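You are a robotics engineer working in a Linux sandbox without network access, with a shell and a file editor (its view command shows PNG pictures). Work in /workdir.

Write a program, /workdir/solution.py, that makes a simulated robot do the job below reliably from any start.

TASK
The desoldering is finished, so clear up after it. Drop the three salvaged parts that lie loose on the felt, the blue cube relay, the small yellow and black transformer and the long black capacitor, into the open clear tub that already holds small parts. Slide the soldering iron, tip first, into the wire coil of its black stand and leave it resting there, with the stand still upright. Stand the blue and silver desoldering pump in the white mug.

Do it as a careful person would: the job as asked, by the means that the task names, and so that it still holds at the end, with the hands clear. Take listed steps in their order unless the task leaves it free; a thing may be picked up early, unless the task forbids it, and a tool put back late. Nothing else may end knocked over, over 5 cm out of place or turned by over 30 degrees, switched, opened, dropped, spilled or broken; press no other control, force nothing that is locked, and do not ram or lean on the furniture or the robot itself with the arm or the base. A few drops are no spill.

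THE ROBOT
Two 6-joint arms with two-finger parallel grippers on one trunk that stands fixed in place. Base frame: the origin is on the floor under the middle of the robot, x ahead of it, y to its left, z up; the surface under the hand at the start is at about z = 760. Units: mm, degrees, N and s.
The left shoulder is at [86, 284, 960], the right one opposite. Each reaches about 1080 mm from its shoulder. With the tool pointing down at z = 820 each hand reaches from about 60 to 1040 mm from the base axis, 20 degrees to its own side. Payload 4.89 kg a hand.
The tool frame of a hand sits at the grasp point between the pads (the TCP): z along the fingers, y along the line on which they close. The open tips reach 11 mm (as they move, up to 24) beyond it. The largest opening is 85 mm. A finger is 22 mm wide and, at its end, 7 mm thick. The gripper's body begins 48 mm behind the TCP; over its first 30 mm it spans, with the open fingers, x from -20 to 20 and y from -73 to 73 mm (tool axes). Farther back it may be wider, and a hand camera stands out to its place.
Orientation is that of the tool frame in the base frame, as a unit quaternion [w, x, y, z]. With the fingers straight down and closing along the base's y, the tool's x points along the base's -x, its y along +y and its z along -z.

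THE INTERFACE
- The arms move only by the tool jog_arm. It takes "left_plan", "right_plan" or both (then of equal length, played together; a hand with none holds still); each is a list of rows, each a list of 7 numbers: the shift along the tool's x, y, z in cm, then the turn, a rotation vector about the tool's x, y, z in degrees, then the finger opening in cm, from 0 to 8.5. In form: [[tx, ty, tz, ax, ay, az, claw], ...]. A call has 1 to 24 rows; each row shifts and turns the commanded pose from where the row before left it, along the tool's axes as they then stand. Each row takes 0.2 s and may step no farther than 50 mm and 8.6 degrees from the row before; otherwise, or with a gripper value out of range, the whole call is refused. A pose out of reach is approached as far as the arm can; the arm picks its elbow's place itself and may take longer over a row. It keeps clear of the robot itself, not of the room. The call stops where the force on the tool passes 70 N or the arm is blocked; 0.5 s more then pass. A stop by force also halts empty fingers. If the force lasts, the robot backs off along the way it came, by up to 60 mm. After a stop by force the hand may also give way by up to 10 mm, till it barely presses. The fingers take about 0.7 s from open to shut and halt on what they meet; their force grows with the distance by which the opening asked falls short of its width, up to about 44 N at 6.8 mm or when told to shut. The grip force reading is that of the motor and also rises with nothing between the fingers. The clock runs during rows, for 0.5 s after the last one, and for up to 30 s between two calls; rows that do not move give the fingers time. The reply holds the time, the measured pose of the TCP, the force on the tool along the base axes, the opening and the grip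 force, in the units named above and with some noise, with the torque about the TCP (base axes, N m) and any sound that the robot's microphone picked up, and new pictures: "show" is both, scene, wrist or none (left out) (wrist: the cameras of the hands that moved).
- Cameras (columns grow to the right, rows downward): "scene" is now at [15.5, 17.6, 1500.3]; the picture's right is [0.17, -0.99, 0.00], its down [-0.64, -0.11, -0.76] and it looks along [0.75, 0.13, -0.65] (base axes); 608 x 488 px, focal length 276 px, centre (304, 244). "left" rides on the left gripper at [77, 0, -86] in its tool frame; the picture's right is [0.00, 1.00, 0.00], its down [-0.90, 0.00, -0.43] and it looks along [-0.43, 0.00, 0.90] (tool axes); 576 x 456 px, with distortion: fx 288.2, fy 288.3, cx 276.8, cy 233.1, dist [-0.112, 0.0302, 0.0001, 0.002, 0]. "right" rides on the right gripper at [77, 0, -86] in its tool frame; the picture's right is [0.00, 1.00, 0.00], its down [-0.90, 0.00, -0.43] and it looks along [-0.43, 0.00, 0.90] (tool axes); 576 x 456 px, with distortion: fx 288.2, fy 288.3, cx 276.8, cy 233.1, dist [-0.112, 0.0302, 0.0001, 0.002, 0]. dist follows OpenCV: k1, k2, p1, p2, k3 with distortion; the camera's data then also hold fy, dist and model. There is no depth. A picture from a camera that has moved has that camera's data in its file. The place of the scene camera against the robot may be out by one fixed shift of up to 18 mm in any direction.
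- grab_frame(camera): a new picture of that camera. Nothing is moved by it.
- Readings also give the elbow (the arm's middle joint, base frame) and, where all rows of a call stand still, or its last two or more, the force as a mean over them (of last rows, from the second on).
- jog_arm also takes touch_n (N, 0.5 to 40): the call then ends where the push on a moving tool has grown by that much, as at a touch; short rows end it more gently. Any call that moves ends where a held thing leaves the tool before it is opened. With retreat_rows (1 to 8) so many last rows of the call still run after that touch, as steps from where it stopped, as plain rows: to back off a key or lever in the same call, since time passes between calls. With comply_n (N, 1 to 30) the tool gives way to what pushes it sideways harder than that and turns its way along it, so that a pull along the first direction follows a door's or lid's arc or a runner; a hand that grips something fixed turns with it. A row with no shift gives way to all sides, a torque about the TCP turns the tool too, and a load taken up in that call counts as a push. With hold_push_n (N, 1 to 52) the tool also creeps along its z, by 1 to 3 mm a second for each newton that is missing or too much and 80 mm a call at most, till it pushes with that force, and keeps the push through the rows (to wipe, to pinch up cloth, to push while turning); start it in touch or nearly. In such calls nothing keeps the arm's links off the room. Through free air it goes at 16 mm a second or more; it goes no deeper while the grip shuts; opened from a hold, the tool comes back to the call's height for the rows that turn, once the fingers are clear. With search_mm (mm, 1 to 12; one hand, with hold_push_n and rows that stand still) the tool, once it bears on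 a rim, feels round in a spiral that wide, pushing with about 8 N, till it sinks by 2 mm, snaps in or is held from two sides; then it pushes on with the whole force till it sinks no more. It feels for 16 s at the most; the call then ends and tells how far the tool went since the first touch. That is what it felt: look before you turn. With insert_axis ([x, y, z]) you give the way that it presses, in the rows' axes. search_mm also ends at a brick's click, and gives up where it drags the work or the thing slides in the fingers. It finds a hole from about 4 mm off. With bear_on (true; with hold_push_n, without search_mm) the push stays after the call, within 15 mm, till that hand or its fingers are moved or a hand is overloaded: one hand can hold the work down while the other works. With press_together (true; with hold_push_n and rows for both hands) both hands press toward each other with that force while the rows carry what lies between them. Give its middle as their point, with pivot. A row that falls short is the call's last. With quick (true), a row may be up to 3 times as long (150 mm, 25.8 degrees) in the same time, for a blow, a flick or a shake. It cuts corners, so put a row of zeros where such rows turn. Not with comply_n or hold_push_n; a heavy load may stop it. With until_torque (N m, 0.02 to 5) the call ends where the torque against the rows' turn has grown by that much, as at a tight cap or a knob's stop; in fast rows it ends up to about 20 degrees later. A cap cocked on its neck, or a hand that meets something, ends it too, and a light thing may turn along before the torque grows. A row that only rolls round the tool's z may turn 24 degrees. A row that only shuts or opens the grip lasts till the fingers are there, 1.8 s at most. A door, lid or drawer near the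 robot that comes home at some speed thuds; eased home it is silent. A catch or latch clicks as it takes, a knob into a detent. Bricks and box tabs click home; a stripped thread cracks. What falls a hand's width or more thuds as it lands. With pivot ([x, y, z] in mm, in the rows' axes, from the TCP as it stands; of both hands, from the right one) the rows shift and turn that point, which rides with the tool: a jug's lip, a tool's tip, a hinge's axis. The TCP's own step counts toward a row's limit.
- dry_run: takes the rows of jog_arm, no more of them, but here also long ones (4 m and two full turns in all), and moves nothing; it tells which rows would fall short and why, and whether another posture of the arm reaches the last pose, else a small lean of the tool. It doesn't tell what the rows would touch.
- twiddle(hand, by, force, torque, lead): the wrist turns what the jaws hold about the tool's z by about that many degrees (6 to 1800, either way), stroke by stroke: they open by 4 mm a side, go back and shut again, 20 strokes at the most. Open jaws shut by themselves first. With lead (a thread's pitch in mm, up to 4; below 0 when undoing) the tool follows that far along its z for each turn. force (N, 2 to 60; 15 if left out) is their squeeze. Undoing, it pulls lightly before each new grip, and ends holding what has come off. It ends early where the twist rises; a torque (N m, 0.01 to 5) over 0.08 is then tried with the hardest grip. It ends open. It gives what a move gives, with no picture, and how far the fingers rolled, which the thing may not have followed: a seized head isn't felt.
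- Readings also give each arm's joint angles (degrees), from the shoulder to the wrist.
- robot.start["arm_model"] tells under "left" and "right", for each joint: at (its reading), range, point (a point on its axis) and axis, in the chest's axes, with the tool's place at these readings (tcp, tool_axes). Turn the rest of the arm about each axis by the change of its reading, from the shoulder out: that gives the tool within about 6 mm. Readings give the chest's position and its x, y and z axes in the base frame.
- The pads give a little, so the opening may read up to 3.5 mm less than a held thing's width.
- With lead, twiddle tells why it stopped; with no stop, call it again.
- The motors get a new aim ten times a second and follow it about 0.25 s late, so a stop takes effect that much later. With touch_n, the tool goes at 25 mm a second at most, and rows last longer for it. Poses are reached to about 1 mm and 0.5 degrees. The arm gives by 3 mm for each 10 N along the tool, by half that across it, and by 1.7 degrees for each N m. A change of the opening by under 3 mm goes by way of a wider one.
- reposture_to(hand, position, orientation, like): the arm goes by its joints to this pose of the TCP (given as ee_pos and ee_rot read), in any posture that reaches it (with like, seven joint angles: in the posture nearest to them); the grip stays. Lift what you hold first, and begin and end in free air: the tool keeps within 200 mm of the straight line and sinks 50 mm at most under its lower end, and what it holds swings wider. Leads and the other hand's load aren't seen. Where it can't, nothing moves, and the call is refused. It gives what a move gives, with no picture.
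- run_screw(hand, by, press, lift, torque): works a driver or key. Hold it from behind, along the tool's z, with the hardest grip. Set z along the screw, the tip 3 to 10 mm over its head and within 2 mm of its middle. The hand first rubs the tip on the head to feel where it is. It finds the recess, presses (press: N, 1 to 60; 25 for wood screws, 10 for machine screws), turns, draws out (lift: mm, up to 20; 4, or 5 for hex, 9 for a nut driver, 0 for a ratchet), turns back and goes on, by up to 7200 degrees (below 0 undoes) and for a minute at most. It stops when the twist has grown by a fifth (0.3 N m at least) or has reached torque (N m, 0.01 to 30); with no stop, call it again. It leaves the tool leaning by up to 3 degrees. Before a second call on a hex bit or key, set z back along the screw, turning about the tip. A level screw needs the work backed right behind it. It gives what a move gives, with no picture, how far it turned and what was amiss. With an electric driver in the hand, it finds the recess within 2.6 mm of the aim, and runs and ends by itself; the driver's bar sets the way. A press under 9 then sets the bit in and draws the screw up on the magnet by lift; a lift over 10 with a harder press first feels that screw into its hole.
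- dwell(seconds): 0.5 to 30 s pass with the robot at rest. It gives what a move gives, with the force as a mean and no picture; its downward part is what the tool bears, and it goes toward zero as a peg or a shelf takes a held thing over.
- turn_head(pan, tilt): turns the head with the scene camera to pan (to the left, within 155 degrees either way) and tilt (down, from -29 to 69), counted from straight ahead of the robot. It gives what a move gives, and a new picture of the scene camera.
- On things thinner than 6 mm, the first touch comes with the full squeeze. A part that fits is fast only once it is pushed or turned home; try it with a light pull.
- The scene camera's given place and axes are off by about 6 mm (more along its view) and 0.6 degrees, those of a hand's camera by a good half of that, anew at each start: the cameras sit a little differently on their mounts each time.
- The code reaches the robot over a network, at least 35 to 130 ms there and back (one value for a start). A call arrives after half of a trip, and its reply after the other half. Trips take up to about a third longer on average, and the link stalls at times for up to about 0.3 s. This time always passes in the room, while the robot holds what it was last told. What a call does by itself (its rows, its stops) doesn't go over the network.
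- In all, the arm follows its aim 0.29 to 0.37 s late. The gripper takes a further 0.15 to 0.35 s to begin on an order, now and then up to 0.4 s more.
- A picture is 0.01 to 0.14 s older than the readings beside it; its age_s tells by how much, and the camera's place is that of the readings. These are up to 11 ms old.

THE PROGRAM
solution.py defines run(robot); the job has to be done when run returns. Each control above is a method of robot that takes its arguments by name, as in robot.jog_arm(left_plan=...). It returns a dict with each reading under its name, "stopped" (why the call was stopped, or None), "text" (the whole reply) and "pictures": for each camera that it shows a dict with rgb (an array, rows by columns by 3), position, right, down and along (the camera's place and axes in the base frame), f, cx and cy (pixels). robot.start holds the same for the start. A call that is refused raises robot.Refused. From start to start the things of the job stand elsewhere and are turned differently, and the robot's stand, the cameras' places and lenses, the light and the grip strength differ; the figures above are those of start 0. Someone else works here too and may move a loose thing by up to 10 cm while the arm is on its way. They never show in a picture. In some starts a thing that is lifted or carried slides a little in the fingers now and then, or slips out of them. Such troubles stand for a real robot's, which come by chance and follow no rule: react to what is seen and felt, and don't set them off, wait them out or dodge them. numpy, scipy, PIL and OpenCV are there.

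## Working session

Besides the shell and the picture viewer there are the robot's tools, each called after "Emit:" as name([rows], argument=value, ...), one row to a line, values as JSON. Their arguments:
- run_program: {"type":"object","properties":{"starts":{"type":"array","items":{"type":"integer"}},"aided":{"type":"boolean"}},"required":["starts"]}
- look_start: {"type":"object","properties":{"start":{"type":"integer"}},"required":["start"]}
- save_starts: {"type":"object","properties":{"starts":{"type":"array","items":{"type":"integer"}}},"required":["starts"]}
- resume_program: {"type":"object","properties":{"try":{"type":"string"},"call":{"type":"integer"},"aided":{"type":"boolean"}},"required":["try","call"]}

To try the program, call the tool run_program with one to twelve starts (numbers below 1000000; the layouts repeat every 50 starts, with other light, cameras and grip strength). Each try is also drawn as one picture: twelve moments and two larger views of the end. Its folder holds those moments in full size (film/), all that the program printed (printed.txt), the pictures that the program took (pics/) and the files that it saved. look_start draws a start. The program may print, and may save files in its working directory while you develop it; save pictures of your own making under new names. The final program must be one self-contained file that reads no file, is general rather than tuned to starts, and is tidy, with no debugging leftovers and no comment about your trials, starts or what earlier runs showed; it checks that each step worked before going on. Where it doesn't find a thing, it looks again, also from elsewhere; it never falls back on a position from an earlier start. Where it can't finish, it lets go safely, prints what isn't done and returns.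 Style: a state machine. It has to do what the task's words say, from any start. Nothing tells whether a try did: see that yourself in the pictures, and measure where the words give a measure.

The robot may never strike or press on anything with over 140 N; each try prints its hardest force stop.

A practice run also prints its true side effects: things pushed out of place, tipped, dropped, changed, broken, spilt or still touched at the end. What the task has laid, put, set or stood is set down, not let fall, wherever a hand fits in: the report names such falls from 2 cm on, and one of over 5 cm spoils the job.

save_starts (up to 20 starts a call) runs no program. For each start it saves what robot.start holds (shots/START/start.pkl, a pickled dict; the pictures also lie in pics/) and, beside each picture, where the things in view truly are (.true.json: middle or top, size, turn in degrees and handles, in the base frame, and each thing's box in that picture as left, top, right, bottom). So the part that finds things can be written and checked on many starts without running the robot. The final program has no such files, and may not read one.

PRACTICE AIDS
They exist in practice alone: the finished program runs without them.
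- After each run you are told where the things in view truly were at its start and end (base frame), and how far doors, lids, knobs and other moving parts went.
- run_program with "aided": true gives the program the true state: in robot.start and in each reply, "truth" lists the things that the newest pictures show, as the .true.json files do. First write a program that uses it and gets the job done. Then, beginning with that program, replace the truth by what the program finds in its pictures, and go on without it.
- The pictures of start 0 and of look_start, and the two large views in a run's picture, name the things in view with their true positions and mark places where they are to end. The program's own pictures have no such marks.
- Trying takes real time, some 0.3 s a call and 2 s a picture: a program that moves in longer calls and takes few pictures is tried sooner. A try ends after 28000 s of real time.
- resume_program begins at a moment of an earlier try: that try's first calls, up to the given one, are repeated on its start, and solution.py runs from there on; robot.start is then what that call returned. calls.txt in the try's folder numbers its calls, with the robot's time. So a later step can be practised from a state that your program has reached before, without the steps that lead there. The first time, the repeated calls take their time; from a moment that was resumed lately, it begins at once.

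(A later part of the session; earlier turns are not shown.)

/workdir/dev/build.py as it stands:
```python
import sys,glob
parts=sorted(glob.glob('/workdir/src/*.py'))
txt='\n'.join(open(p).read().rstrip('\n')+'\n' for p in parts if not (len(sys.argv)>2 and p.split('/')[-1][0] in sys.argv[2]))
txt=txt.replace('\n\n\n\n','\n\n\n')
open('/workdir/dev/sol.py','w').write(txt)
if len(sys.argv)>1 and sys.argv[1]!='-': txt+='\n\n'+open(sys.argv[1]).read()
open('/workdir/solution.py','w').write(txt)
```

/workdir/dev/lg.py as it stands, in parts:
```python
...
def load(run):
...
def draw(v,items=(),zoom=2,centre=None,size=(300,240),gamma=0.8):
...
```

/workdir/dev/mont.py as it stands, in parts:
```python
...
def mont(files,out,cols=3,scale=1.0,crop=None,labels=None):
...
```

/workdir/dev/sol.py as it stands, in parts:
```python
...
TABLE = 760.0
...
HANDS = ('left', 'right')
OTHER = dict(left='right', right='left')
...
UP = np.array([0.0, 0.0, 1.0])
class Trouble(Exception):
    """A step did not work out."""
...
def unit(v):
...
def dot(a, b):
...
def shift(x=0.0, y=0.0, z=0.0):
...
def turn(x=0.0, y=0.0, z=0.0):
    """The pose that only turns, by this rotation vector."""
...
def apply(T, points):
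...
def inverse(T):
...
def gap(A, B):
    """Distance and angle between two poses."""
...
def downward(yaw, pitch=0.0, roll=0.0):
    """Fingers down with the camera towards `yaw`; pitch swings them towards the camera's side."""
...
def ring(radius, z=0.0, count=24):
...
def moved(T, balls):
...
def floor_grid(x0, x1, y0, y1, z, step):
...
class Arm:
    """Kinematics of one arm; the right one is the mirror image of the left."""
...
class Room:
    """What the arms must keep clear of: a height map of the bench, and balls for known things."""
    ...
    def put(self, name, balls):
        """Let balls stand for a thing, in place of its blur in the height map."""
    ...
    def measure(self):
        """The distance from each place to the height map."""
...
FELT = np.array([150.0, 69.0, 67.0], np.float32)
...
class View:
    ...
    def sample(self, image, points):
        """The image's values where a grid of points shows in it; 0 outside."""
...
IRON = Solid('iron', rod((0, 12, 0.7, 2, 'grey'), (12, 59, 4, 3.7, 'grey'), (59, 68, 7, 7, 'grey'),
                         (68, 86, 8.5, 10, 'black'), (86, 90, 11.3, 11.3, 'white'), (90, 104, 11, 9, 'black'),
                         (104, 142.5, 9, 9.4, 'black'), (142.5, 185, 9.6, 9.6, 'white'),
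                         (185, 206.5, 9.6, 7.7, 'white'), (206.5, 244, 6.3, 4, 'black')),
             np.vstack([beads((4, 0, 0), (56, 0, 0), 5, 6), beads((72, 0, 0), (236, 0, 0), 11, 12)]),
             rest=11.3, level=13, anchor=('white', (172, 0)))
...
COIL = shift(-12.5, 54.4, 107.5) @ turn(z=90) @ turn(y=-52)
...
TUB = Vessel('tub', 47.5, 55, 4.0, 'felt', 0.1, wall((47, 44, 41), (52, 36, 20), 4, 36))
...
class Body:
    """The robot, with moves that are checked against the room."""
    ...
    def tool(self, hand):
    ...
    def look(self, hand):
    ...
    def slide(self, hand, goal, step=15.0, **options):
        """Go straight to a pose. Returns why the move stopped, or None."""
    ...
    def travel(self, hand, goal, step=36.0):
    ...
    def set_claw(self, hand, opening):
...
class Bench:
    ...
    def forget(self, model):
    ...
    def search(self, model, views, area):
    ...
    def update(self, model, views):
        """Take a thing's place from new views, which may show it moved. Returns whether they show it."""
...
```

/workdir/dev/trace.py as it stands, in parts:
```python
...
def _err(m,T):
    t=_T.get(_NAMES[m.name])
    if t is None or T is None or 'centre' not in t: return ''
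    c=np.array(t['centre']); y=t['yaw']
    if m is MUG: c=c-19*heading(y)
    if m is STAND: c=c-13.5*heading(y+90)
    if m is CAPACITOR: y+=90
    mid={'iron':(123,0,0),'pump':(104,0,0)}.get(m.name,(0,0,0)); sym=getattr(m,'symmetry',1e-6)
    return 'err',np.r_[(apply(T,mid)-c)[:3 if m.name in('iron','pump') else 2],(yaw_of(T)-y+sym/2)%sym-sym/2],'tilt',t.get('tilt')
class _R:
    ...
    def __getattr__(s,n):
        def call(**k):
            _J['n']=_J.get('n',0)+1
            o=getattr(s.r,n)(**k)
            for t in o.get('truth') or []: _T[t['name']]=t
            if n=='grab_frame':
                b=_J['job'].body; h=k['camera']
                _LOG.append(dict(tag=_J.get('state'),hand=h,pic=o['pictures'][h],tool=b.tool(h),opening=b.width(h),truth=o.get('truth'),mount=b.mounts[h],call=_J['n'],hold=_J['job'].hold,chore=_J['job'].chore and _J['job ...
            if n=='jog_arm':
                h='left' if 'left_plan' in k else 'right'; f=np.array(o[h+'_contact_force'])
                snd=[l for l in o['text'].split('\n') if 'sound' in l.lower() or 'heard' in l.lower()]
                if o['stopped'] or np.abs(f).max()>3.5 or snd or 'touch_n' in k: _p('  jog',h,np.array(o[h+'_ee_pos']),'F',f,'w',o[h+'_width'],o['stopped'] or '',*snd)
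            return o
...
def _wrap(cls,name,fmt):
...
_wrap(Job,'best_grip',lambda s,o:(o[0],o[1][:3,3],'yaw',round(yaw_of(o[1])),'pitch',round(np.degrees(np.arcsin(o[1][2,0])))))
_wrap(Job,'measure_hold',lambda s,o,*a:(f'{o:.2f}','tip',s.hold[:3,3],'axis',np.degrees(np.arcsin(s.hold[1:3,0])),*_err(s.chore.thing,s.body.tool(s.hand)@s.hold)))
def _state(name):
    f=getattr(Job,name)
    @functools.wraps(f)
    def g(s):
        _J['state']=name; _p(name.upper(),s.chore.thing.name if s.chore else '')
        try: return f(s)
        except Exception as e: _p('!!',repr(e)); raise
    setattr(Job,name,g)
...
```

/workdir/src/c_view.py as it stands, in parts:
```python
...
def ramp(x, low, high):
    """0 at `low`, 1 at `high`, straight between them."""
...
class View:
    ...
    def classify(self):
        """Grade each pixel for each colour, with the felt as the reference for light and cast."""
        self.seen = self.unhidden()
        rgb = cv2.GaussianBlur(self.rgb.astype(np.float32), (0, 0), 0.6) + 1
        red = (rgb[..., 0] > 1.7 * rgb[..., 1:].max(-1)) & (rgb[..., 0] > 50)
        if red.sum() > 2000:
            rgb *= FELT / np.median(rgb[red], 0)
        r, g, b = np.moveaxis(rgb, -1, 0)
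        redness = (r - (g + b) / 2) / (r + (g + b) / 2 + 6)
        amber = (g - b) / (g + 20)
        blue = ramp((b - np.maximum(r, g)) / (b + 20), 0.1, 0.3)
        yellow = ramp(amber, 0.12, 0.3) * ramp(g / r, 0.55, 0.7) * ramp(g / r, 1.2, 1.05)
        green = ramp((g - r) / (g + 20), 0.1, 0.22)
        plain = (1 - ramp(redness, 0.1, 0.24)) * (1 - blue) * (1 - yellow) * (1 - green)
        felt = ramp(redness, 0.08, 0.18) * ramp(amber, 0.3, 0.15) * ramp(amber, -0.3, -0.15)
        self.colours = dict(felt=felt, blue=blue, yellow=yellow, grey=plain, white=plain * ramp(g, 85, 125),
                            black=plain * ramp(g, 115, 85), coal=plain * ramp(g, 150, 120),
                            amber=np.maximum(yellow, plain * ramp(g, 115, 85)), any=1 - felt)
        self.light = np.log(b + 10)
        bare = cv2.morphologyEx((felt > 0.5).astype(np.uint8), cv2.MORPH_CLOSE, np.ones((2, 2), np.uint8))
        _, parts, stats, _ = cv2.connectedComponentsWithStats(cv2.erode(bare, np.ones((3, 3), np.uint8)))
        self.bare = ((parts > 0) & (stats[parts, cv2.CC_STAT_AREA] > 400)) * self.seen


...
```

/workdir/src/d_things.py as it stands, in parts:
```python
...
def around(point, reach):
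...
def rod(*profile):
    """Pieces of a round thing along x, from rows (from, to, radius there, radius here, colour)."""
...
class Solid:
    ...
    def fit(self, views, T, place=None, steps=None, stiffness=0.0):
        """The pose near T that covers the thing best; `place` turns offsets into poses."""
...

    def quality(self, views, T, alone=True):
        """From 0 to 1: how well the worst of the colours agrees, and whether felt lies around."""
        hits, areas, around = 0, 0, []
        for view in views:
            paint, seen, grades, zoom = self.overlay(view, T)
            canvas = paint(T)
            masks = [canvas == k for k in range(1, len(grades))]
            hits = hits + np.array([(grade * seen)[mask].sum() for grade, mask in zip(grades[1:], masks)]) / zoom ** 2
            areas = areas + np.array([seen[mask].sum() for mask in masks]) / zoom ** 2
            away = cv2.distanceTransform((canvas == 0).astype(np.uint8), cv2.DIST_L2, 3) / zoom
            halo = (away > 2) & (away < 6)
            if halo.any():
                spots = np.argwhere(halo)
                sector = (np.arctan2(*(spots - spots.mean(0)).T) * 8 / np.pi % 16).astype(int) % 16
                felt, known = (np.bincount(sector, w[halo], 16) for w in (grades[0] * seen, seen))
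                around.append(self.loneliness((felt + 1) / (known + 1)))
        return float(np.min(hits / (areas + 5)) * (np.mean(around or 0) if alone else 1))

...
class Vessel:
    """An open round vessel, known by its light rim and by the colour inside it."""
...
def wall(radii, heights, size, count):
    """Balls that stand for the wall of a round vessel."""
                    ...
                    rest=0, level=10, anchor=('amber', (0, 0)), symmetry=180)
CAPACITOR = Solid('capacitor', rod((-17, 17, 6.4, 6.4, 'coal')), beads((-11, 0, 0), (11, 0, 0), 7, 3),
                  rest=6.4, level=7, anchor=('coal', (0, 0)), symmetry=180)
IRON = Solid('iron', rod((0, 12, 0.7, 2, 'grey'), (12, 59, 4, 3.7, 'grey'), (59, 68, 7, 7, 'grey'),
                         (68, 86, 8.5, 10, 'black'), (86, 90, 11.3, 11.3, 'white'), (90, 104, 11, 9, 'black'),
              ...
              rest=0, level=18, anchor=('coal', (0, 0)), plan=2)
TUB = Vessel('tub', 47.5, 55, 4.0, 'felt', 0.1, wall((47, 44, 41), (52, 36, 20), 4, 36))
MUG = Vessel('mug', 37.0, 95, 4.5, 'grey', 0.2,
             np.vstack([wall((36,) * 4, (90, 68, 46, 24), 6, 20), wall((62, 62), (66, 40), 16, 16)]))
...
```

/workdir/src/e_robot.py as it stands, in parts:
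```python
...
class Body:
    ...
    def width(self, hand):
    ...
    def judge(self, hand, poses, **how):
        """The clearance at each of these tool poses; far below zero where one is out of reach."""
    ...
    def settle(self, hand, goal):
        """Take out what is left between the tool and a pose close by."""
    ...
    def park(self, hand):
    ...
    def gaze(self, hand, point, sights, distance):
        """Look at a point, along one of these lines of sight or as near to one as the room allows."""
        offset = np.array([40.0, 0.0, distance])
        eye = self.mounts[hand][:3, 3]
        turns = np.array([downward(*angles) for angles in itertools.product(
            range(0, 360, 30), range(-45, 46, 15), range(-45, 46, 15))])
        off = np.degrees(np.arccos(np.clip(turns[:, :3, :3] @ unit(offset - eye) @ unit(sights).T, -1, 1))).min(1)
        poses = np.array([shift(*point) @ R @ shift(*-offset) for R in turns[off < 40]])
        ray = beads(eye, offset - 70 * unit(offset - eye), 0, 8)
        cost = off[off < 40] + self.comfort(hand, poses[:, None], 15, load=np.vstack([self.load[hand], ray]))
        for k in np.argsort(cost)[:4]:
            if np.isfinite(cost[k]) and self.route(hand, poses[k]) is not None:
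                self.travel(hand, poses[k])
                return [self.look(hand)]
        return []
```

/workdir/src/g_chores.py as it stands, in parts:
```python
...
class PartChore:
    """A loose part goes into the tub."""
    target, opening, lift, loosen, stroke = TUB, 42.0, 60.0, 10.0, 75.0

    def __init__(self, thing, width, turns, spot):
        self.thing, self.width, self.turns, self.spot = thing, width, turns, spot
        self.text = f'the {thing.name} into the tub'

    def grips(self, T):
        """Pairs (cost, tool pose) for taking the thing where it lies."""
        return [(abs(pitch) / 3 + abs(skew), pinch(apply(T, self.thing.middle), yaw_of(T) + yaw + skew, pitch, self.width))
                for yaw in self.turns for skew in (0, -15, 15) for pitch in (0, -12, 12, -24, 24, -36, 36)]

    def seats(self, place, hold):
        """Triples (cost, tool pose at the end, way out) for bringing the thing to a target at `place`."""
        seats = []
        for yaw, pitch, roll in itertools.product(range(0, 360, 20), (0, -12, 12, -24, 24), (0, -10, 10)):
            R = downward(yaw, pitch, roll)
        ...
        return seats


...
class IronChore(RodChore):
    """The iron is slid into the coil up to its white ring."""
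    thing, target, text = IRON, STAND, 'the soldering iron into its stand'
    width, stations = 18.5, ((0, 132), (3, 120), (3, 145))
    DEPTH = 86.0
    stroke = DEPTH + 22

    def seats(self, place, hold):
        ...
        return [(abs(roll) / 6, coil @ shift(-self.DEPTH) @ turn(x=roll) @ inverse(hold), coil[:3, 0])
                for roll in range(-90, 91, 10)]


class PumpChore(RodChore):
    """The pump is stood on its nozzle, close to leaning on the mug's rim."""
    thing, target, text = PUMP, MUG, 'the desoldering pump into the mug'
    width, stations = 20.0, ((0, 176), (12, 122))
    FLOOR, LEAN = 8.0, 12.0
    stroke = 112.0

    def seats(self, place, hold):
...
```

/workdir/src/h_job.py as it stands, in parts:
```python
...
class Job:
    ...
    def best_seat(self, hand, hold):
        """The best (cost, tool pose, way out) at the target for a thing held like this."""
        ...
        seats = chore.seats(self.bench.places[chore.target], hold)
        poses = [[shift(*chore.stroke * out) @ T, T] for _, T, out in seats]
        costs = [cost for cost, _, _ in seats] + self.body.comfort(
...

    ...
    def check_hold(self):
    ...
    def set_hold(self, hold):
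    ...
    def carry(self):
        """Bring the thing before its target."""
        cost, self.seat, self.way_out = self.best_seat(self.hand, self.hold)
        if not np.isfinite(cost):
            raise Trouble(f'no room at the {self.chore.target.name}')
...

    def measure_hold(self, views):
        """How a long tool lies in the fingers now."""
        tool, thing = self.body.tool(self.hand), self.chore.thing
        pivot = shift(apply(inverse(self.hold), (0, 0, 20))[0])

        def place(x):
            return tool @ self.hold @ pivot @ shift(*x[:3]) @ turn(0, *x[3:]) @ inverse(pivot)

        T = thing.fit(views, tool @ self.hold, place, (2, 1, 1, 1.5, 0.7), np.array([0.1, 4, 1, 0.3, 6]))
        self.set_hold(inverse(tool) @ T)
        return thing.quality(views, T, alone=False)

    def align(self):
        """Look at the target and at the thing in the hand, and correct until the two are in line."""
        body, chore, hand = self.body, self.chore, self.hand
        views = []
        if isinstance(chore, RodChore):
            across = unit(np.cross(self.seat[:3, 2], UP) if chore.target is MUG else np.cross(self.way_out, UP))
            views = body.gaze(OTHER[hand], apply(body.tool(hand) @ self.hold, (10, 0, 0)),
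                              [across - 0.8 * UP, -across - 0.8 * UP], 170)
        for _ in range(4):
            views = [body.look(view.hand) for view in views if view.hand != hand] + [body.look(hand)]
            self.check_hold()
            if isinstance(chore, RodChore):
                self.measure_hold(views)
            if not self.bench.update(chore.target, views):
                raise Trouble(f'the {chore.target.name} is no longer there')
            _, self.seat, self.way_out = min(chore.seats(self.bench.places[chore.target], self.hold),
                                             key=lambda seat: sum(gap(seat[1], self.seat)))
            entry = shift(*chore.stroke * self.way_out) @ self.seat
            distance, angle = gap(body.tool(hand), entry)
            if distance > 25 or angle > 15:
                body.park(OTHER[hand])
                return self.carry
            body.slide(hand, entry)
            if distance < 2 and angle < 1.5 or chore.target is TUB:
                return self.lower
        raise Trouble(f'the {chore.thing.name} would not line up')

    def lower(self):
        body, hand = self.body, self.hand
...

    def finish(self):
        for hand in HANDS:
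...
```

View /workdir/view/a.png

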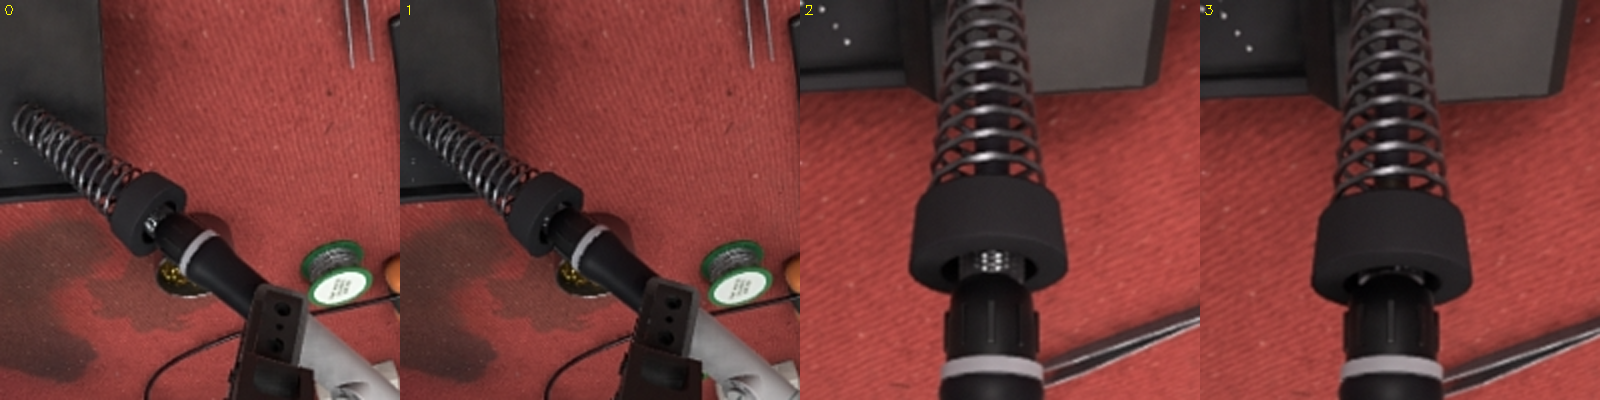

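```bash
cd /workdir && cat > dev/x1.py <<'E'
import pickle
np.set_printoptions(precision=2,suppress=True,linewidth=200)
def run(robot):
    b=Body.__new__(Body); b.robot=robot; b.state=robot.start; b.claw=dict(left=0,right=0)
    d=pickle.load(open('/workdir/runs/005_start0/log.pkl','rb')); b.mounts=d['mounts']
    b.arms={h:Arm(h) for h in HANDS}; b.load={h:np.zeros((0,4)) for h in HANDS}; b.room=Room()
    b.room.height=d['height']; b.room.cells=floor_grid(Room.X0,Room.X1,Room.Y0,Room.Y1,TABLE,8); b.room.measure()
    S=shift(737.3,13.9,760)@turn(z=-116.7); C=S@COIL; R=C[:3,:3]
    T0=b.tool('right'); f=open('trace.txt','w')
    rel=lambda:(b.tool('right')[:3,3]-T0[:3,3])@R
    b.slide('right',shift(*R@(4,0,-2.3))@T0)
    G=shift(*apply(S,(-48,6,30)))@downward(-100,35)@shift(z=-24)
    b.set_claw('left',0)
    b.travel('left',shift(0,40,70)@G); b.slide('left',shift(z=10)@G); print(b.slide('left',shift(z=-15)@G,2,touch_n=5),file=f)
    b.slide('left',shift(z=-4)@b.tool('left')); print('left',b.tool('left')[:3,3]-G[:3,3],b.state['left_contact_force'],file=f)
    b.look('right'); b.look('left')
    axis=(b.tool('right')[:3,:3].T@-R[:,0]).tolist()
    for k in range(2):
        b.state=robot.jog_arm(right_plan=[[0]*7]*3,hold_push_n=10,search_mm=3,insert_axis=axis)
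        print(b.state['stopped'],'|',b.state['text'][:700],rel(),file=f); b.look('right')
        if rel()[0]<-5: break
E
python dev/build.py dev/x1.py
```

```text
(no output)
```

Emit:
resume_program(try="005_start0", call=111)

```text
start 0: the program ran to its end; ended at 286 s after 11 calls; force stops 0; side effects: iron is still touched; stand is still touched; picture: runs/011_start0/film.png
truly, at the start (base frame, mm): small yellow transformer middle [620.0, 230.0, 768.0], turned -90.0 degrees; clear parts tub middle [710.0, 212.0, 788.0], turned -28.0 degrees; blue relay middle [558.0, 350.0, 767.0], turned 83.0 degrees; long black capacitor middle [520.0, 220.0, 766.0], turned -90.0 degrees; soldering iron middle [612.0, -232.0, 771.0], turned 0.0 degrees; iron stand coil top [746.0, 23.0, 803.0], turned -117.0 degrees; blue desoldering pump middle [579.0, 121.0, 770.0], turned -1.0 degrees; mug middle [926.0, 190.0, 807.0], turned -136.0 degrees; soldering iron stand middle [749.0, 8.0, 818.0], turned -117.0 degrees; black speaker cabinet middle [661.0, 577.0, 945.0], turned -90.0 degrees; rosin lump middle [618.0, 350.0, 764.0], turned -90.0 degrees; desoldering pump release button middle [574.0, 121.0, 784.0], slid to -0.0 (shut 0.0, open 3.0); desoldering pump plunger middle [615.0, 120.0, 774.0], slid to 45.0 (shut 0.0, open 48.0); soldering iron heat dial middle [669.0, -232.0, 780.0], turned to 150.0 degrees (shut 0.0, open 250.0); brass wool middle [765.0, -150.0, 781.0], slid to -0.0 (shut 0.0, open 14.0); brass wool tip cleaner middle [765.0, -150.0, 775.0], turned -90.0 degrees
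truly, at the end (base frame, mm): clear parts tub middle [710.0, 212.0, 788.0], turned -28.0 degrees; soldering iron middle [811.0, -20.0, 907.0], turned -29.0 degrees; iron stand coil top [741.0, 23.0, 803.0], turned -122.0 degrees; blue desoldering pump middle [579.0, 121.0, 770.0], turned -1.0 degrees; mug middle [926.0, 190.0, 807.0], turned -136.0 degrees; soldering iron stand middle [743.0, 7.0, 818.0], turned -122.0 degrees; soldering iron heat dial middle [835.0, -34.0, 958.0], turned to 150.0 degrees (shut 0.0, open 250.0); solder slug middle [718.0, 85.0, 761.0], turned -70.0 degrees; solder slug middle [673.0, 25.0, 761.0], turned -140.0 degrees; solder slug middle [654.0, 56.0, 761.0], turned -10.0 degrees; solder slug middle [630.0, 55.0, 761.0], turned -2.0 degrees; tweezers leg middle [902.0, 13.0, 764.0], turned to -0.0 degrees (shut 0.0, open 5.0); steel tweezers middle [908.0, 5.0, 764.0], turned -90.0 degrees; desoldering pump plunger middle [615.0, 120.0, 774.0], slid to 45.0 (shut 0.0, open 48.0); brass wool middle [765.0, -150.0, 781.0], slid to -0.0 (shut 0.0, open 14.0); brass wool tip cleaner middle [765.0, -150.0, 775.0], turned -90.0 degrees
truly, parts that move: desoldering pump release button slides from 0 (shut) to 3 (open) mm: -0 at the start, -0 to -0 on the way, -0 at the end; desoldering pump plunger slides from 0 (shut) to 48 (open) mm: 45 at the start, 45 to 45 on the way, 45 at the end; soldering iron heat dial turns from 0 (shut) to 250 (open) degrees: 150 at the start, 150 to 150 on the way, 150 at the end; brass wool slides from 0 (shut) to 14 (open) mm: -0 at the start, -0 to -0 on the way, -0 at the end; tweezers leg turns from 0 (shut) to 5 (open) degrees: -0 at the start, -0 to -0 on the way, -0 at the end
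```

```bash
cd /workdir/dev && grep -v -E '^(left|right)_|^chest|^head' ../runs/011_start0/trace.txt | cut -c1-600;  python -c "
from mont import mont; import glob
f=sorted(glob.glob('../runs/011_start0/pics/*right.png'))[-3:]
mont(f,'../view/a.png',4,2,(180,0,380,200))"
```

```text
stopped in row 9 (left hand): the force on the tool changed by as much as was asked; the commanded pose now lies on the row's line, as far along as the tool got
left [-0.32  0.46 -0.96] [-3.1, 2.6, 11.0]
None | time_s: 286.3
right joints allow a turn  [-6.36 -9.85  0.67]
```

View /workdir/view/a.png

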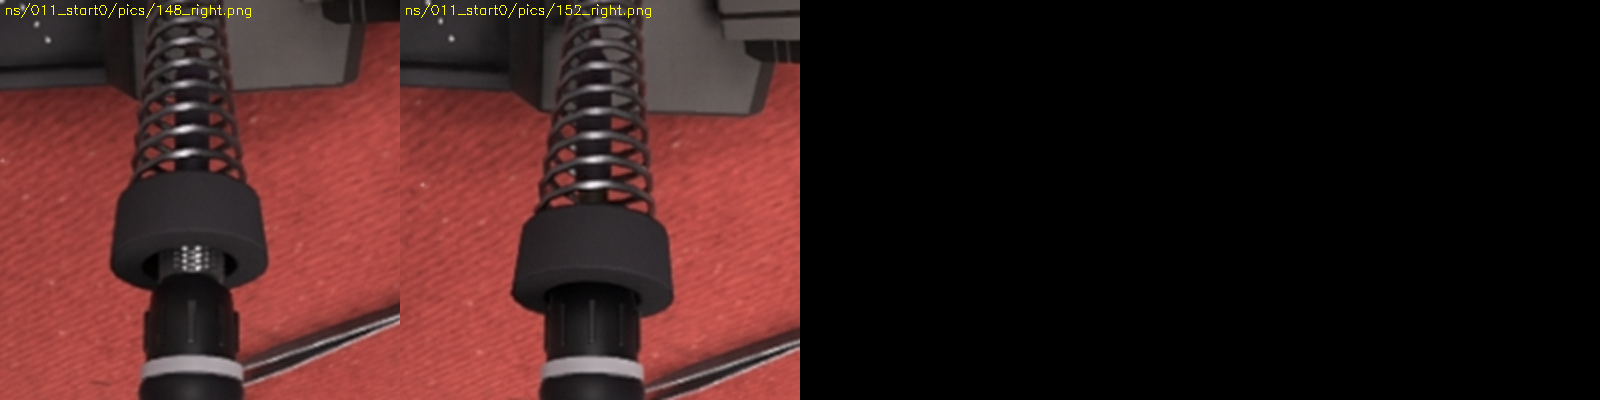

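```bash
cd /workdir && tail -5 runs/011_start0/calls.txt; cat > dev/x1.py <<'E'
import pickle
np.set_printoptions(precision=2,suppress=True,linewidth=200)
def run(robot):
    b=Body.__new__(Body); b.robot=robot; b.state=robot.start; b.claw=dict(left=0,right=0)
    d=pickle.load(open('/workdir/runs/005_start0/log.pkl','rb')); b.mounts=d['mounts']
    f=open('trace.txt','w'); print([l for l in robot.start['text'].split('\n') if not l.startswith(('left_','right_','chest','head'))],file=f)
    b.slide('left',shift(0,40,60)@b.tool('left'))
    I=b.tool('right')@d['log'][-1]['hold']; M=I@shift(70)
    def rep(tag):
        r=robot.grab_frame(camera='right'); t={t['name']:t for t in r['truth']}
        print(tag,np.linalg.norm(np.array(t['soldering iron']['centre'])-t['iron stand coil']['top']),t['soldering iron']['yaw'],t['soldering iron stand'],b.state['right_contact_force'],file=f)
    rep('now')
    b.slide('right',shift(*M[:3,3])@turn(z=-3)@shift(*-M[:3,3])@b.tool('right'),4); rep('turned')
    a=(b.tool('right')@d['log'][-1]['hold'])[:3,0]
    for k in range(3):
        st=b.slide('right',shift(*-8*a)@b.tool('right'),1,touch_n=4); rep(bool(st))
E
python dev/build.py dev/x1.py
```

```text
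118 268.0 s jog_arm
119 268.1 s grab_frame
120 268.4 s grab_frame
121 286.3 s jog_arm
122 286.4 s grab_frame
```

Emit:
resume_program(try="011_start0", call=121, aided=true)

```text
start 0: the program ran to its end; ended at 295 s after 10 calls; force stops 0; side effects: iron is still touched; picture: runs/012_start0/film.png
truly, at the start (base frame, mm): small yellow transformer middle [620.0, 230.0, 768.0], turned -90.0 degrees; clear parts tub middle [710.0, 212.0, 788.0], turned -28.0 degrees; blue relay middle [558.0, 350.0, 767.0], turned 83.0 degrees; long black capacitor middle [520.0, 220.0, 766.0], turned -90.0 degrees; soldering iron middle [612.0, -232.0, 771.0], turned 0.0 degrees; iron stand coil top [746.0, 23.0, 803.0], turned -117.0 degrees; blue desoldering pump middle [579.0, 121.0, 770.0], turned -1.0 degrees; mug middle [926.0, 190.0, 807.0], turned -136.0 degrees; soldering iron stand middle [749.0, 8.0, 818.0], turned -117.0 degrees; black speaker cabinet middle [661.0, 577.0, 945.0], turned -90.0 degrees; rosin lump middle [618.0, 350.0, 764.0], turned -90.0 degrees; desoldering pump release button middle [574.0, 121.0, 784.0], slid to -0.0 (shut 0.0, open 3.0); desoldering pump plunger middle [615.0, 120.0, 774.0], slid to 45.0 (shut 0.0, open 48.0); soldering iron heat dial middle [669.0, -232.0, 780.0], turned to 150.0 degrees (shut 0.0, open 250.0); brass wool middle [765.0, -150.0, 781.0], slid to -0.0 (shut 0.0, open 14.0); brass wool tip cleaner middle [765.0, -150.0, 775.0], turned -90.0 degrees
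truly, at the end (base frame, mm): clear parts tub middle [710.0, 212.0, 788.0], turned -28.0 degrees; soldering iron middle [814.0, -11.0, 906.0], turned -31.0 degrees; iron stand coil top [743.0, 31.0, 803.0], turned -120.0 degrees; blue desoldering pump middle [579.0, 121.0, 770.0], turned -1.0 degrees; mug middle [926.0, 190.0, 807.0], turned -136.0 degrees; soldering iron stand middle [746.0, 16.0, 818.0], turned -120.0 degrees; soldering iron heat dial middle [837.0, -26.0, 957.0], turned to 150.0 degrees (shut 0.0, open 250.0); solder slug middle [718.0, 85.0, 761.0], turned -70.0 degrees; solder slug middle [654.0, 56.0, 761.0], turned -10.0 degrees; desoldering pump plunger middle [615.0, 120.0, 774.0], slid to 45.0 (shut 0.0, open 48.0); solder slug middle [630.0, 55.0, 761.0], turned -2.0 degrees; tweezers leg middle [902.0, 13.0, 764.0], turned to -0.0 degrees (shut 0.0, open 5.0); steel tweezers middle [908.0, 5.0, 764.0], turned -90.0 degrees; brass wool middle [765.0, -150.0, 781.0], slid to -0.0 (shut 0.0, open 14.0); brass wool tip cleaner middle [765.0, -150.0, 775.0], turned -90.0 degrees; black flux brush middle [931.0, -122.0, 764.0], turned -87.0 degrees
truly, parts that move: desoldering pump release button slides from 0 (shut) to 3 (open) mm: -0 at the start, -0 to -0 on the way, -0 at the end; desoldering pump plunger slides from 0 (shut) to 48 (open) mm: 45 at the start, 45 to 45 on the way, 45 at the end; soldering iron heat dial turns from 0 (shut) to 250 (open) degrees: 150 at the start, 150 to 150 on the way, 150 at the end; brass wool slides from 0 (shut) to 14 (open) mm: -0 at the start, -0 to -0 on the way, -0 at the end; tweezers leg turns from 0 (shut) to 5 (open) degrees: -0 at the start, -0 to -0 on the way, -0 at the end
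```

```bash
cd /workdir/dev && cat ../runs/012_start0/trace.txt | cut -c1-900;  python -c "
from mont import mont; import glob
f=sorted(glob.glob('../runs/012_start0/pics/*right.png'))[-5:]
mont(f,'../view/a.png',5,1.6,(180,0,380,200))"
```

```text
['time_s: 286.2', "right joints allow a turn about the tool's z of: [120.0, -220.0]", 'the right tool went since the first touch: [-2.9, 0.9, -1.6]']
now 131.88252348207476 -29.0 {'name': 'soldering iron stand', 'centre': [746.0, 15.0, 818.0], 'size': [135.0, 105.0, 117.0], 'yaw': -119.0, 'tilt': 0, 'foot_top_z': [760.0, 877.0]} [0.3, -1.7, 0.0]
turned 131.96211577570284 -31.0 {'name': 'soldering iron stand', 'centre': [746.0, 16.0, 818.0], 'size': [135.0, 105.0, 117.0], 'yaw': -120.0, 'tilt': 0, 'foot_top_z': [760.0, 877.0]} [-1.5, -0.5, 1.4]
True 131.96211577570284 -32.0 {'name': 'soldering iron stand', 'centre': [746.0, 16.0, 818.0], 'size': [135.0, 105.0, 117.0], 'yaw': -120.0, 'tilt': 0, 'foot_top_z': [760.0, 877.0]} [1.5, 0.8, 1.2]
True 131.96211577570284 -32.0 {'name': 'soldering iron stand', 'centre': [746.0, 16.0, 818.0], 'size': [135.0, 105.0, 117.0], 'yaw': -120.0, 'tilt': 0, 'foot_top_z': [760.0, 877.0]} [1.1, -1.1, 0.7]
True 131.96211577570284 -31.0 {'name': 'soldering iron stand', 'centre': [746.0, 16.0, 818.0], 'size': [135.0, 105.0, 117.0], 'yaw': -120.0, 'tilt': 0, 'foot_top_z': [760.0, 877.0]} [-0.4, -0.8, 0.8]
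```

View /workdir/view/a.png

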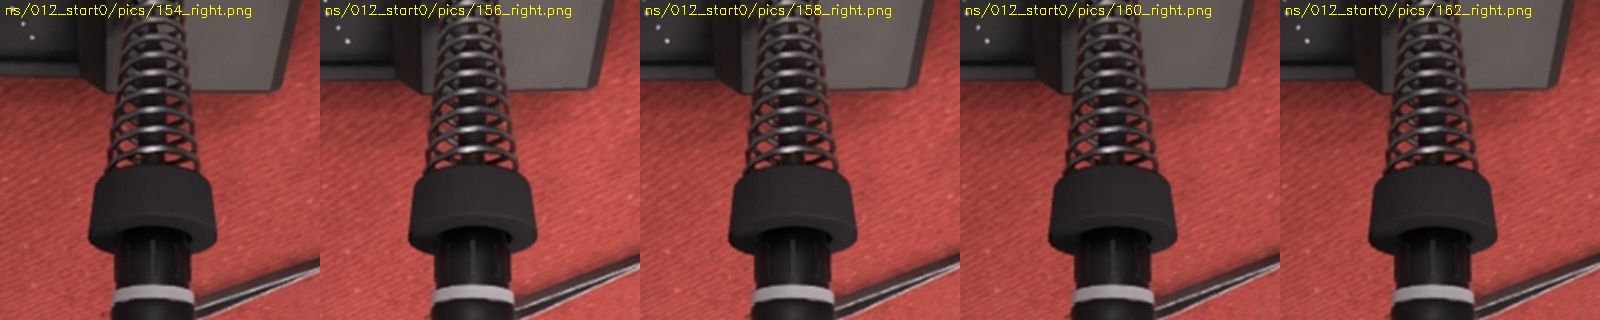

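```bash
cd /workdir
cd dev; python - <<'E'
from lg import *
L,V,d=load('005')
k=[i for i,l in enumerate(L) if l['tag']=='align' and l['chore'] in('relay','transformer','capacitor')]
ims=[]
for i in k[:2]:
    v=V[i]; ims.append(draw(v,[(TUB,shift(710,212,760))],2,(710,212,815),(250,230)))
v=V[27]; ims.append(draw(v,[(TUB,shift(710,212,760))],2,(710,212,815),(250,230)))
mont(ims,'../view/a.png',3)
for i in (k[0],5,7,8):
  v=V[i]
  for z in (815,816):
    P=np.array([ring(r,z,90)+(710,212,0) for r in np.arange(42,54)]); w=v.sample(v.seen,P).min(0)
    print(i,z,(v.sample(v.light,P)*w).sum(1)/(w.sum()+1e-9)*10)
v=V[25]; rgb=v.rgb.astype(float); red=(rgb[...,0]>1.7*rgb[...,1:].max(-1))&(rgb[...,0]>50); rgb*=FELT/np.median(rgb[red],0)
P=np.array([[(x,220,766) for x in range(486,510,2)]],float); print(v.sample(rgb.astype(np.float32),P)[0].T.round())
E
```

```text
14 815 [45.5 45.8 46.  45.9 45.9 45.9 46.2 48.5 51.4 51.8 48.7 45.3]
14 816 [45.5 45.8 46.1 45.9 45.8 45.8 46.3 49.2 52.  52.  48.2 44.4]
5 815 [46.6 46.7 46.8 47.2 47.6 48.2 48.9 49.4 49.7 49.5 48.9 48.1]
5 816 [46.5 46.5 46.6 46.9 47.4 48.2 49.  49.7 50.  49.8 49.1 48.2]
7 815 [31.7 45.2 45.3 45.5 45.7 46.7 49.7 51.8 51.5 48.8 45.1 43.9]
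7 816 [ 5.7 45.3 45.4 45.5 45.6 46.1 47.9 51.2 51.9 50.5 46.7 44.5]
8 815 [0. 0. 0. 0. 0. 0. 0. 0. 0. 0. 0. 0.]
8 816 [0. 0. 0. 0. 0. 0. 0. 0. 0. 0. 0. 0.]
[[135. 136. 126. 128. 120. 112. 105.  97.  37.  47.  61.  29.]
 [ 66.  62.  58.  59.  55.  52.  48.  43.  18.  33.  46.  27.]
 [ 66.  59.  57.  58.  54.  51.  47.  42.  20.  35.  51.  31.]]
```

View /workdir/view/a.png

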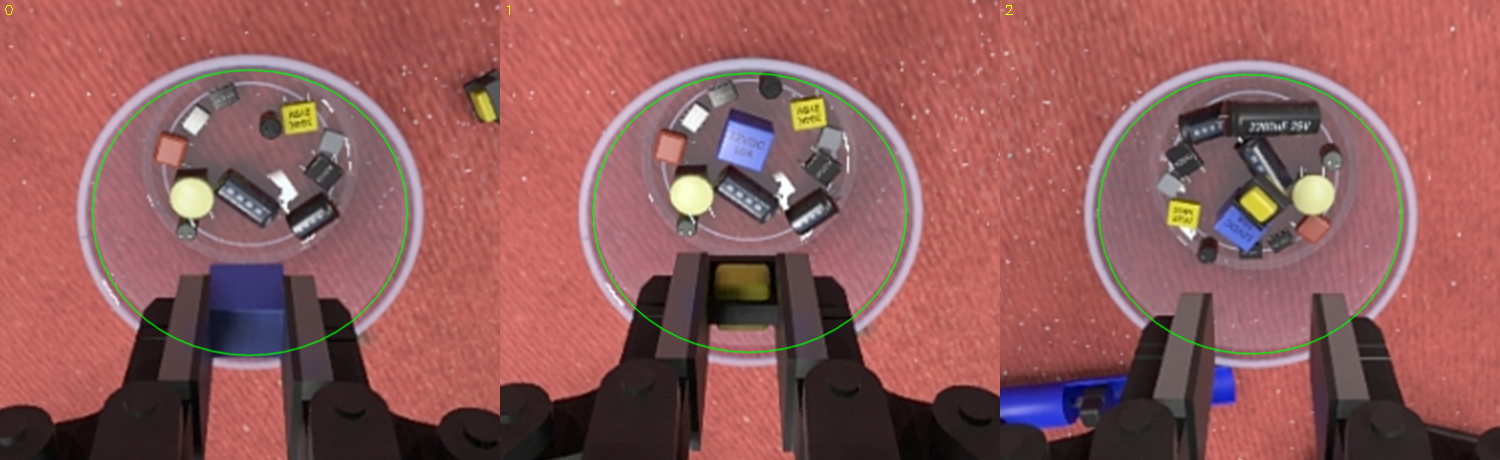

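```bash
cd /workdir && python - <<'E'
p='src/d_things.py'; s=open(p).read()
s=s.replace("Vessel('tub', 47.5, 55, 4.0, 'felt', 0.1, wall((47, 44, 41), (52, 36, 20), 4, 36))","Vessel('tub', 50.3, 56, 4.0, 'felt', 0.12, wall((50, 48, 46), (52, 36, 20), 4, 36))")
s=s.replace("rod((-17, 17, 6.4, 6.4, 'coal'))","rod((-16.5, 16.5, 6.3, 6.3, 'ink'))").replace("rest=6.4, level=7, anchor=('coal', (0, 0))","rest=6.3, level=7, anchor=('ink', (0, 0))")
s=s.replace("(59, 68, 7, 7, 'grey')","(59, 68, 6.5, 6.5, 'grey')")
s=s.replace('''    def quality(self''','''    def fit_free(self, views, T, station, stiffness=(0.1, 0.1, 0.1, 0.1, 0.1)):
        """The same for a long tool that is off the felt: it may shift, and turn about a station on its axis."""
        def place(x):
            return T @ shift(station) @ shift(*x[:3]) @ turn(0, *x[3:]) @ shift(-station)
        return self.fit(views, T, place, (2, 1, 1, 1.5, 1), np.array(stiffness))

    def quality(self''')
open(p,'w').write(s)
p='src/c_view.py'; s=open(p).read()
s=s.replace("amber=np.maximum(yellow, plain * ramp(g, 115, 85)), any=1 - felt)","amber=np.maximum(yellow, plain * ramp(g, 115, 85)), any=1 - felt,\n                            ink=np.maximum(plain, ramp(rgb.max(-1), 58, 42)))")
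open(p,'w').write(s)
p='src/e_robot.py'; s=open(p).read()
s=s.replace("offset = np.array([40.0, 0.0, distance])","offset = np.array([20.0, 0.0, distance])")
s=s.replace('''        eye = self.mounts[hand][:3, 3]
''','''        eye = self.mounts[hand][:3, 3]
        if not len(self.load[hand]) and self.claw[hand] < 85 and self.judge(hand, [self.tool(hand)], opening=85.0) > 5:
            self.set_claw(hand, 85)
''')
open(p,'w').write(s)
p='src/g_chores.py'; s=open(p).read()
s=s.replace('''    """The iron is slid into the coil up to its white ring."""''','''    """The iron is slid into the coil until its grip bears on the collar."""''')
s=s.replace('''    DEPTH = 86.0
    stroke = DEPTH + 22
''','''    DEPTH = 68.0
    stops, slack = (DEPTH + 24, 24.0), 5.0
''')
s=s.replace('''                for roll in range(-90, 91, 10)]
''','''                for roll in range(-90, 91, 10)]

    def rests(self, place):
        """Poses in which the thing may rest in a target at `place`."""
        return [place @ COIL @ turn(y=sag) @ shift(-self.DEPTH) for sag in (0, 4)]
''')
s=s.replace("    stroke = 112.0\n","    stops, slack = (112.0,), 12.0\n")
s+='''
    def rests(self, place):
        """Poses in which the thing may rest in a target at `place`."""
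        return [place @ turn(z=yaw) @ shift(24 - 87 * np.tan(np.radians(lean)), 0, self.FLOOR) @ turn(y=lean - 90)
                for lean in (12, 19, 26, 32) for yaw in range(0, 360, 12)]
'''
s=s.replace("    target, opening, lift, loosen, stroke = TUB, 42.0, 60.0, 10.0, 75.0\n","    target, opening, lift, loosen = TUB, 42.0, 60.0, 10.0\n    stops, slack = (75.0,), 25.0\n")
open(p,'w').write(s)

p='src/h_job.py'; s=open(p).read()
s=s.replace("chore.stroke","chore.stops[0]")
a=s.index('    def measure_hold'); b=s.index('    def finish')
s=s[:a]+'''    def measure_hold(self, views):
        """Take from the pictures how a long tool lies in the fingers now."""
        tool, thing = self.body.tool(self.hand), self.chore.thing
        T = thing.fit_free(views, tool @ self.hold, apply(inverse(self.hold), (0, 0, 20))[0], (0.1, 4, 1, 0.3, 6))
        self.set_hold(inverse(tool) @ T)
        return thing.quality(views, T, alone=False)

    def line_up(self, stop):
        """Look at the target and the thing, and correct until they are in line. False if that takes a new plan."""
        body, chore, hand = self.body, self.chore, self.hand
        for _ in range(4):
            views = [body.look(watcher) for watcher in self.watchers]
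            self.check_hold()
            if isinstance(chore, RodChore):
                self.measure_hold(views)
            if not self.bench.update(chore.target, views):
                self.bench.forget(chore.target)
                raise Trouble(f'the {chore.target.name} is no longer there')
            _, self.seat, self.way_out = min(chore.seats(self.bench.places[chore.target], self.hold),
                                             key=lambda seat: sum(gap(seat[1], self.seat)))
            goal = shift(*stop * self.way_out) @ self.seat
            distance, angle = gap(body.tool(hand), goal)
            if distance > 25 or angle > 15:
                return False
            body.settle(hand, goal)
            if distance < 5 and angle < 3 or chore.target is TUB:
                return True
        return False

    def align(self):
        """Have the free hand watch a long tool from the side, and line the thing up before its target."""
        body, chore, hand = self.body, self.chore, self.hand
        self.watchers = [hand]
        if isinstance(chore, RodChore):
            across = unit(np.cross(self.seat[:3, 2] if chore.target is MUG else self.way_out, UP))
            if body.gaze(OTHER[hand], apply(body.tool(hand) @ self.hold, (0, 0, 0)),
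                         [across - 0.7 * UP, -across - 0.7 * UP], 170):
                self.watchers.append(OTHER[hand])
        if not self.line_up(chore.stops[0]):
            raise Trouble(f'the {chore.thing.name} is not in line with the {chore.target.name}')
        return self.lower

    def lower(self):
        """Go in by feel, looking again on the way where the fit is close."""
        body, chore, hand = self.body, self.chore, self.hand
        out = shift(*chore.stops[0] * self.way_out) @ self.seat
        met = None
        for stop in chore.stops[1:]:
            met = met or body.slide(hand, shift(*stop * self.way_out) @ self.seat, 5, touch_n=3) or not self.line_up(stop)
        met = met or body.slide(hand, shift(*14 * self.way_out) @ self.seat, 5, touch_n=3)
        if not met:
            body.slide(hand, shift(*(0 if chore.target is TUB else -6) * self.way_out) @ self.seat, 1.5, touch_n=2.2)
        self.check_hold()
        short = dot(body.tool(hand)[:3, 3] - self.seat[:3, 3], self.way_out)
        if short > chore.slack:
            body.slide(hand, shift(*dot(out[:3, 3] - body.tool(hand)[:3, 3], self.way_out) * self.way_out) @ body.tool(hand))
            raise Trouble(f'the {chore.thing.name} stuck {short:.0f} mm short')
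        return self.release

    def release(self):
        body, chore, hand = self.body, self.chore, self.hand
        body.set_claw(hand, body.width(hand) + chore.loosen)
        self.set_hold(None)
        T = body.tool(hand)
        if body.slide(hand, shift(z=chore.stops[0]) @ T if chore.target is TUB else T @ shift(z=-80)):
            raise Trouble(f'the hand did not come clear of the {chore.thing.name}')
        return self.verify

    def resting(self, chore, views):
        """Whether the views show the target upright and the chore's thing in it."""
        thing = chore.thing
        if not views or not self.bench.update(chore.target, views):
            return False
        place = self.bench.places[chore.target]
        if chore.target is TUB:
            return not self.bench.search(thing, views, around(place[:3, 3], 110))
        expected = max(chore.rests(place), key=lambda T: thing.quality(views, T, alone=False))
        T = thing.fit_free(views, expected, 90, (1, 1, 1, 1, 1))
        if thing.quality(views, T, alone=False) < 0.45 or gap(T, expected)[0] > 25:
            return False
        self.body.room.put(thing.name, moved(T, thing.balls))
        return True

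    def verify(self):
        if not self.resting(self.chore, [self.body.look(watcher) for watcher in self.watchers]):
            raise Trouble(f'the {self.chore.thing.name} does not rest in the {self.chore.target.name}')
        self.done.add(self.chore)
        return self.choose

    def recover(self):
        return None

'''+s[b:]
s=s.replace('''        cost, self.seat, self.way_out = self.best_seat(self.hand, self.hold)
''','''        self.body.park(OTHER[self.hand])
        cost, self.seat, self.way_out = self.best_seat(self.hand, self.hold)
''')
open(p,'w').write(s)
p='dev/trace.py'; s=open(p).read()
s=s.replace("'iron':(123,0,0)","'iron':(120.5,0,0)").replace("o['stopped'] or ''","(o['stopped'] or '')[:110]")
s=s.replace("def _state(name)","_wrap(Job,'resting',lambda s,o,*a:(o,))\n_wrap(Solid,'fit_free',lambda s,o,V,T,*a:(s.name,f'{s.quality(V,o,False):.2f}','moved',np.array(gap(o,T)),'elev',round(np.degrees(np.arcsin(o[2,0]))),*_err(s,o)))\ndef _state(name)")
s=s.replace("np.degrees(np.arcsin(s.hold[1:3,0])),*_err(s.chore.thing,s.body.tool(s.hand)@s.hold)))","np.degrees(np.arcsin(s.hold[1:3,0]))))")
open(p,'w').write(s)
E
python dev/build.py dev/trace.py && cd dev && python -c "import sol"
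```

```text
(no output)
```

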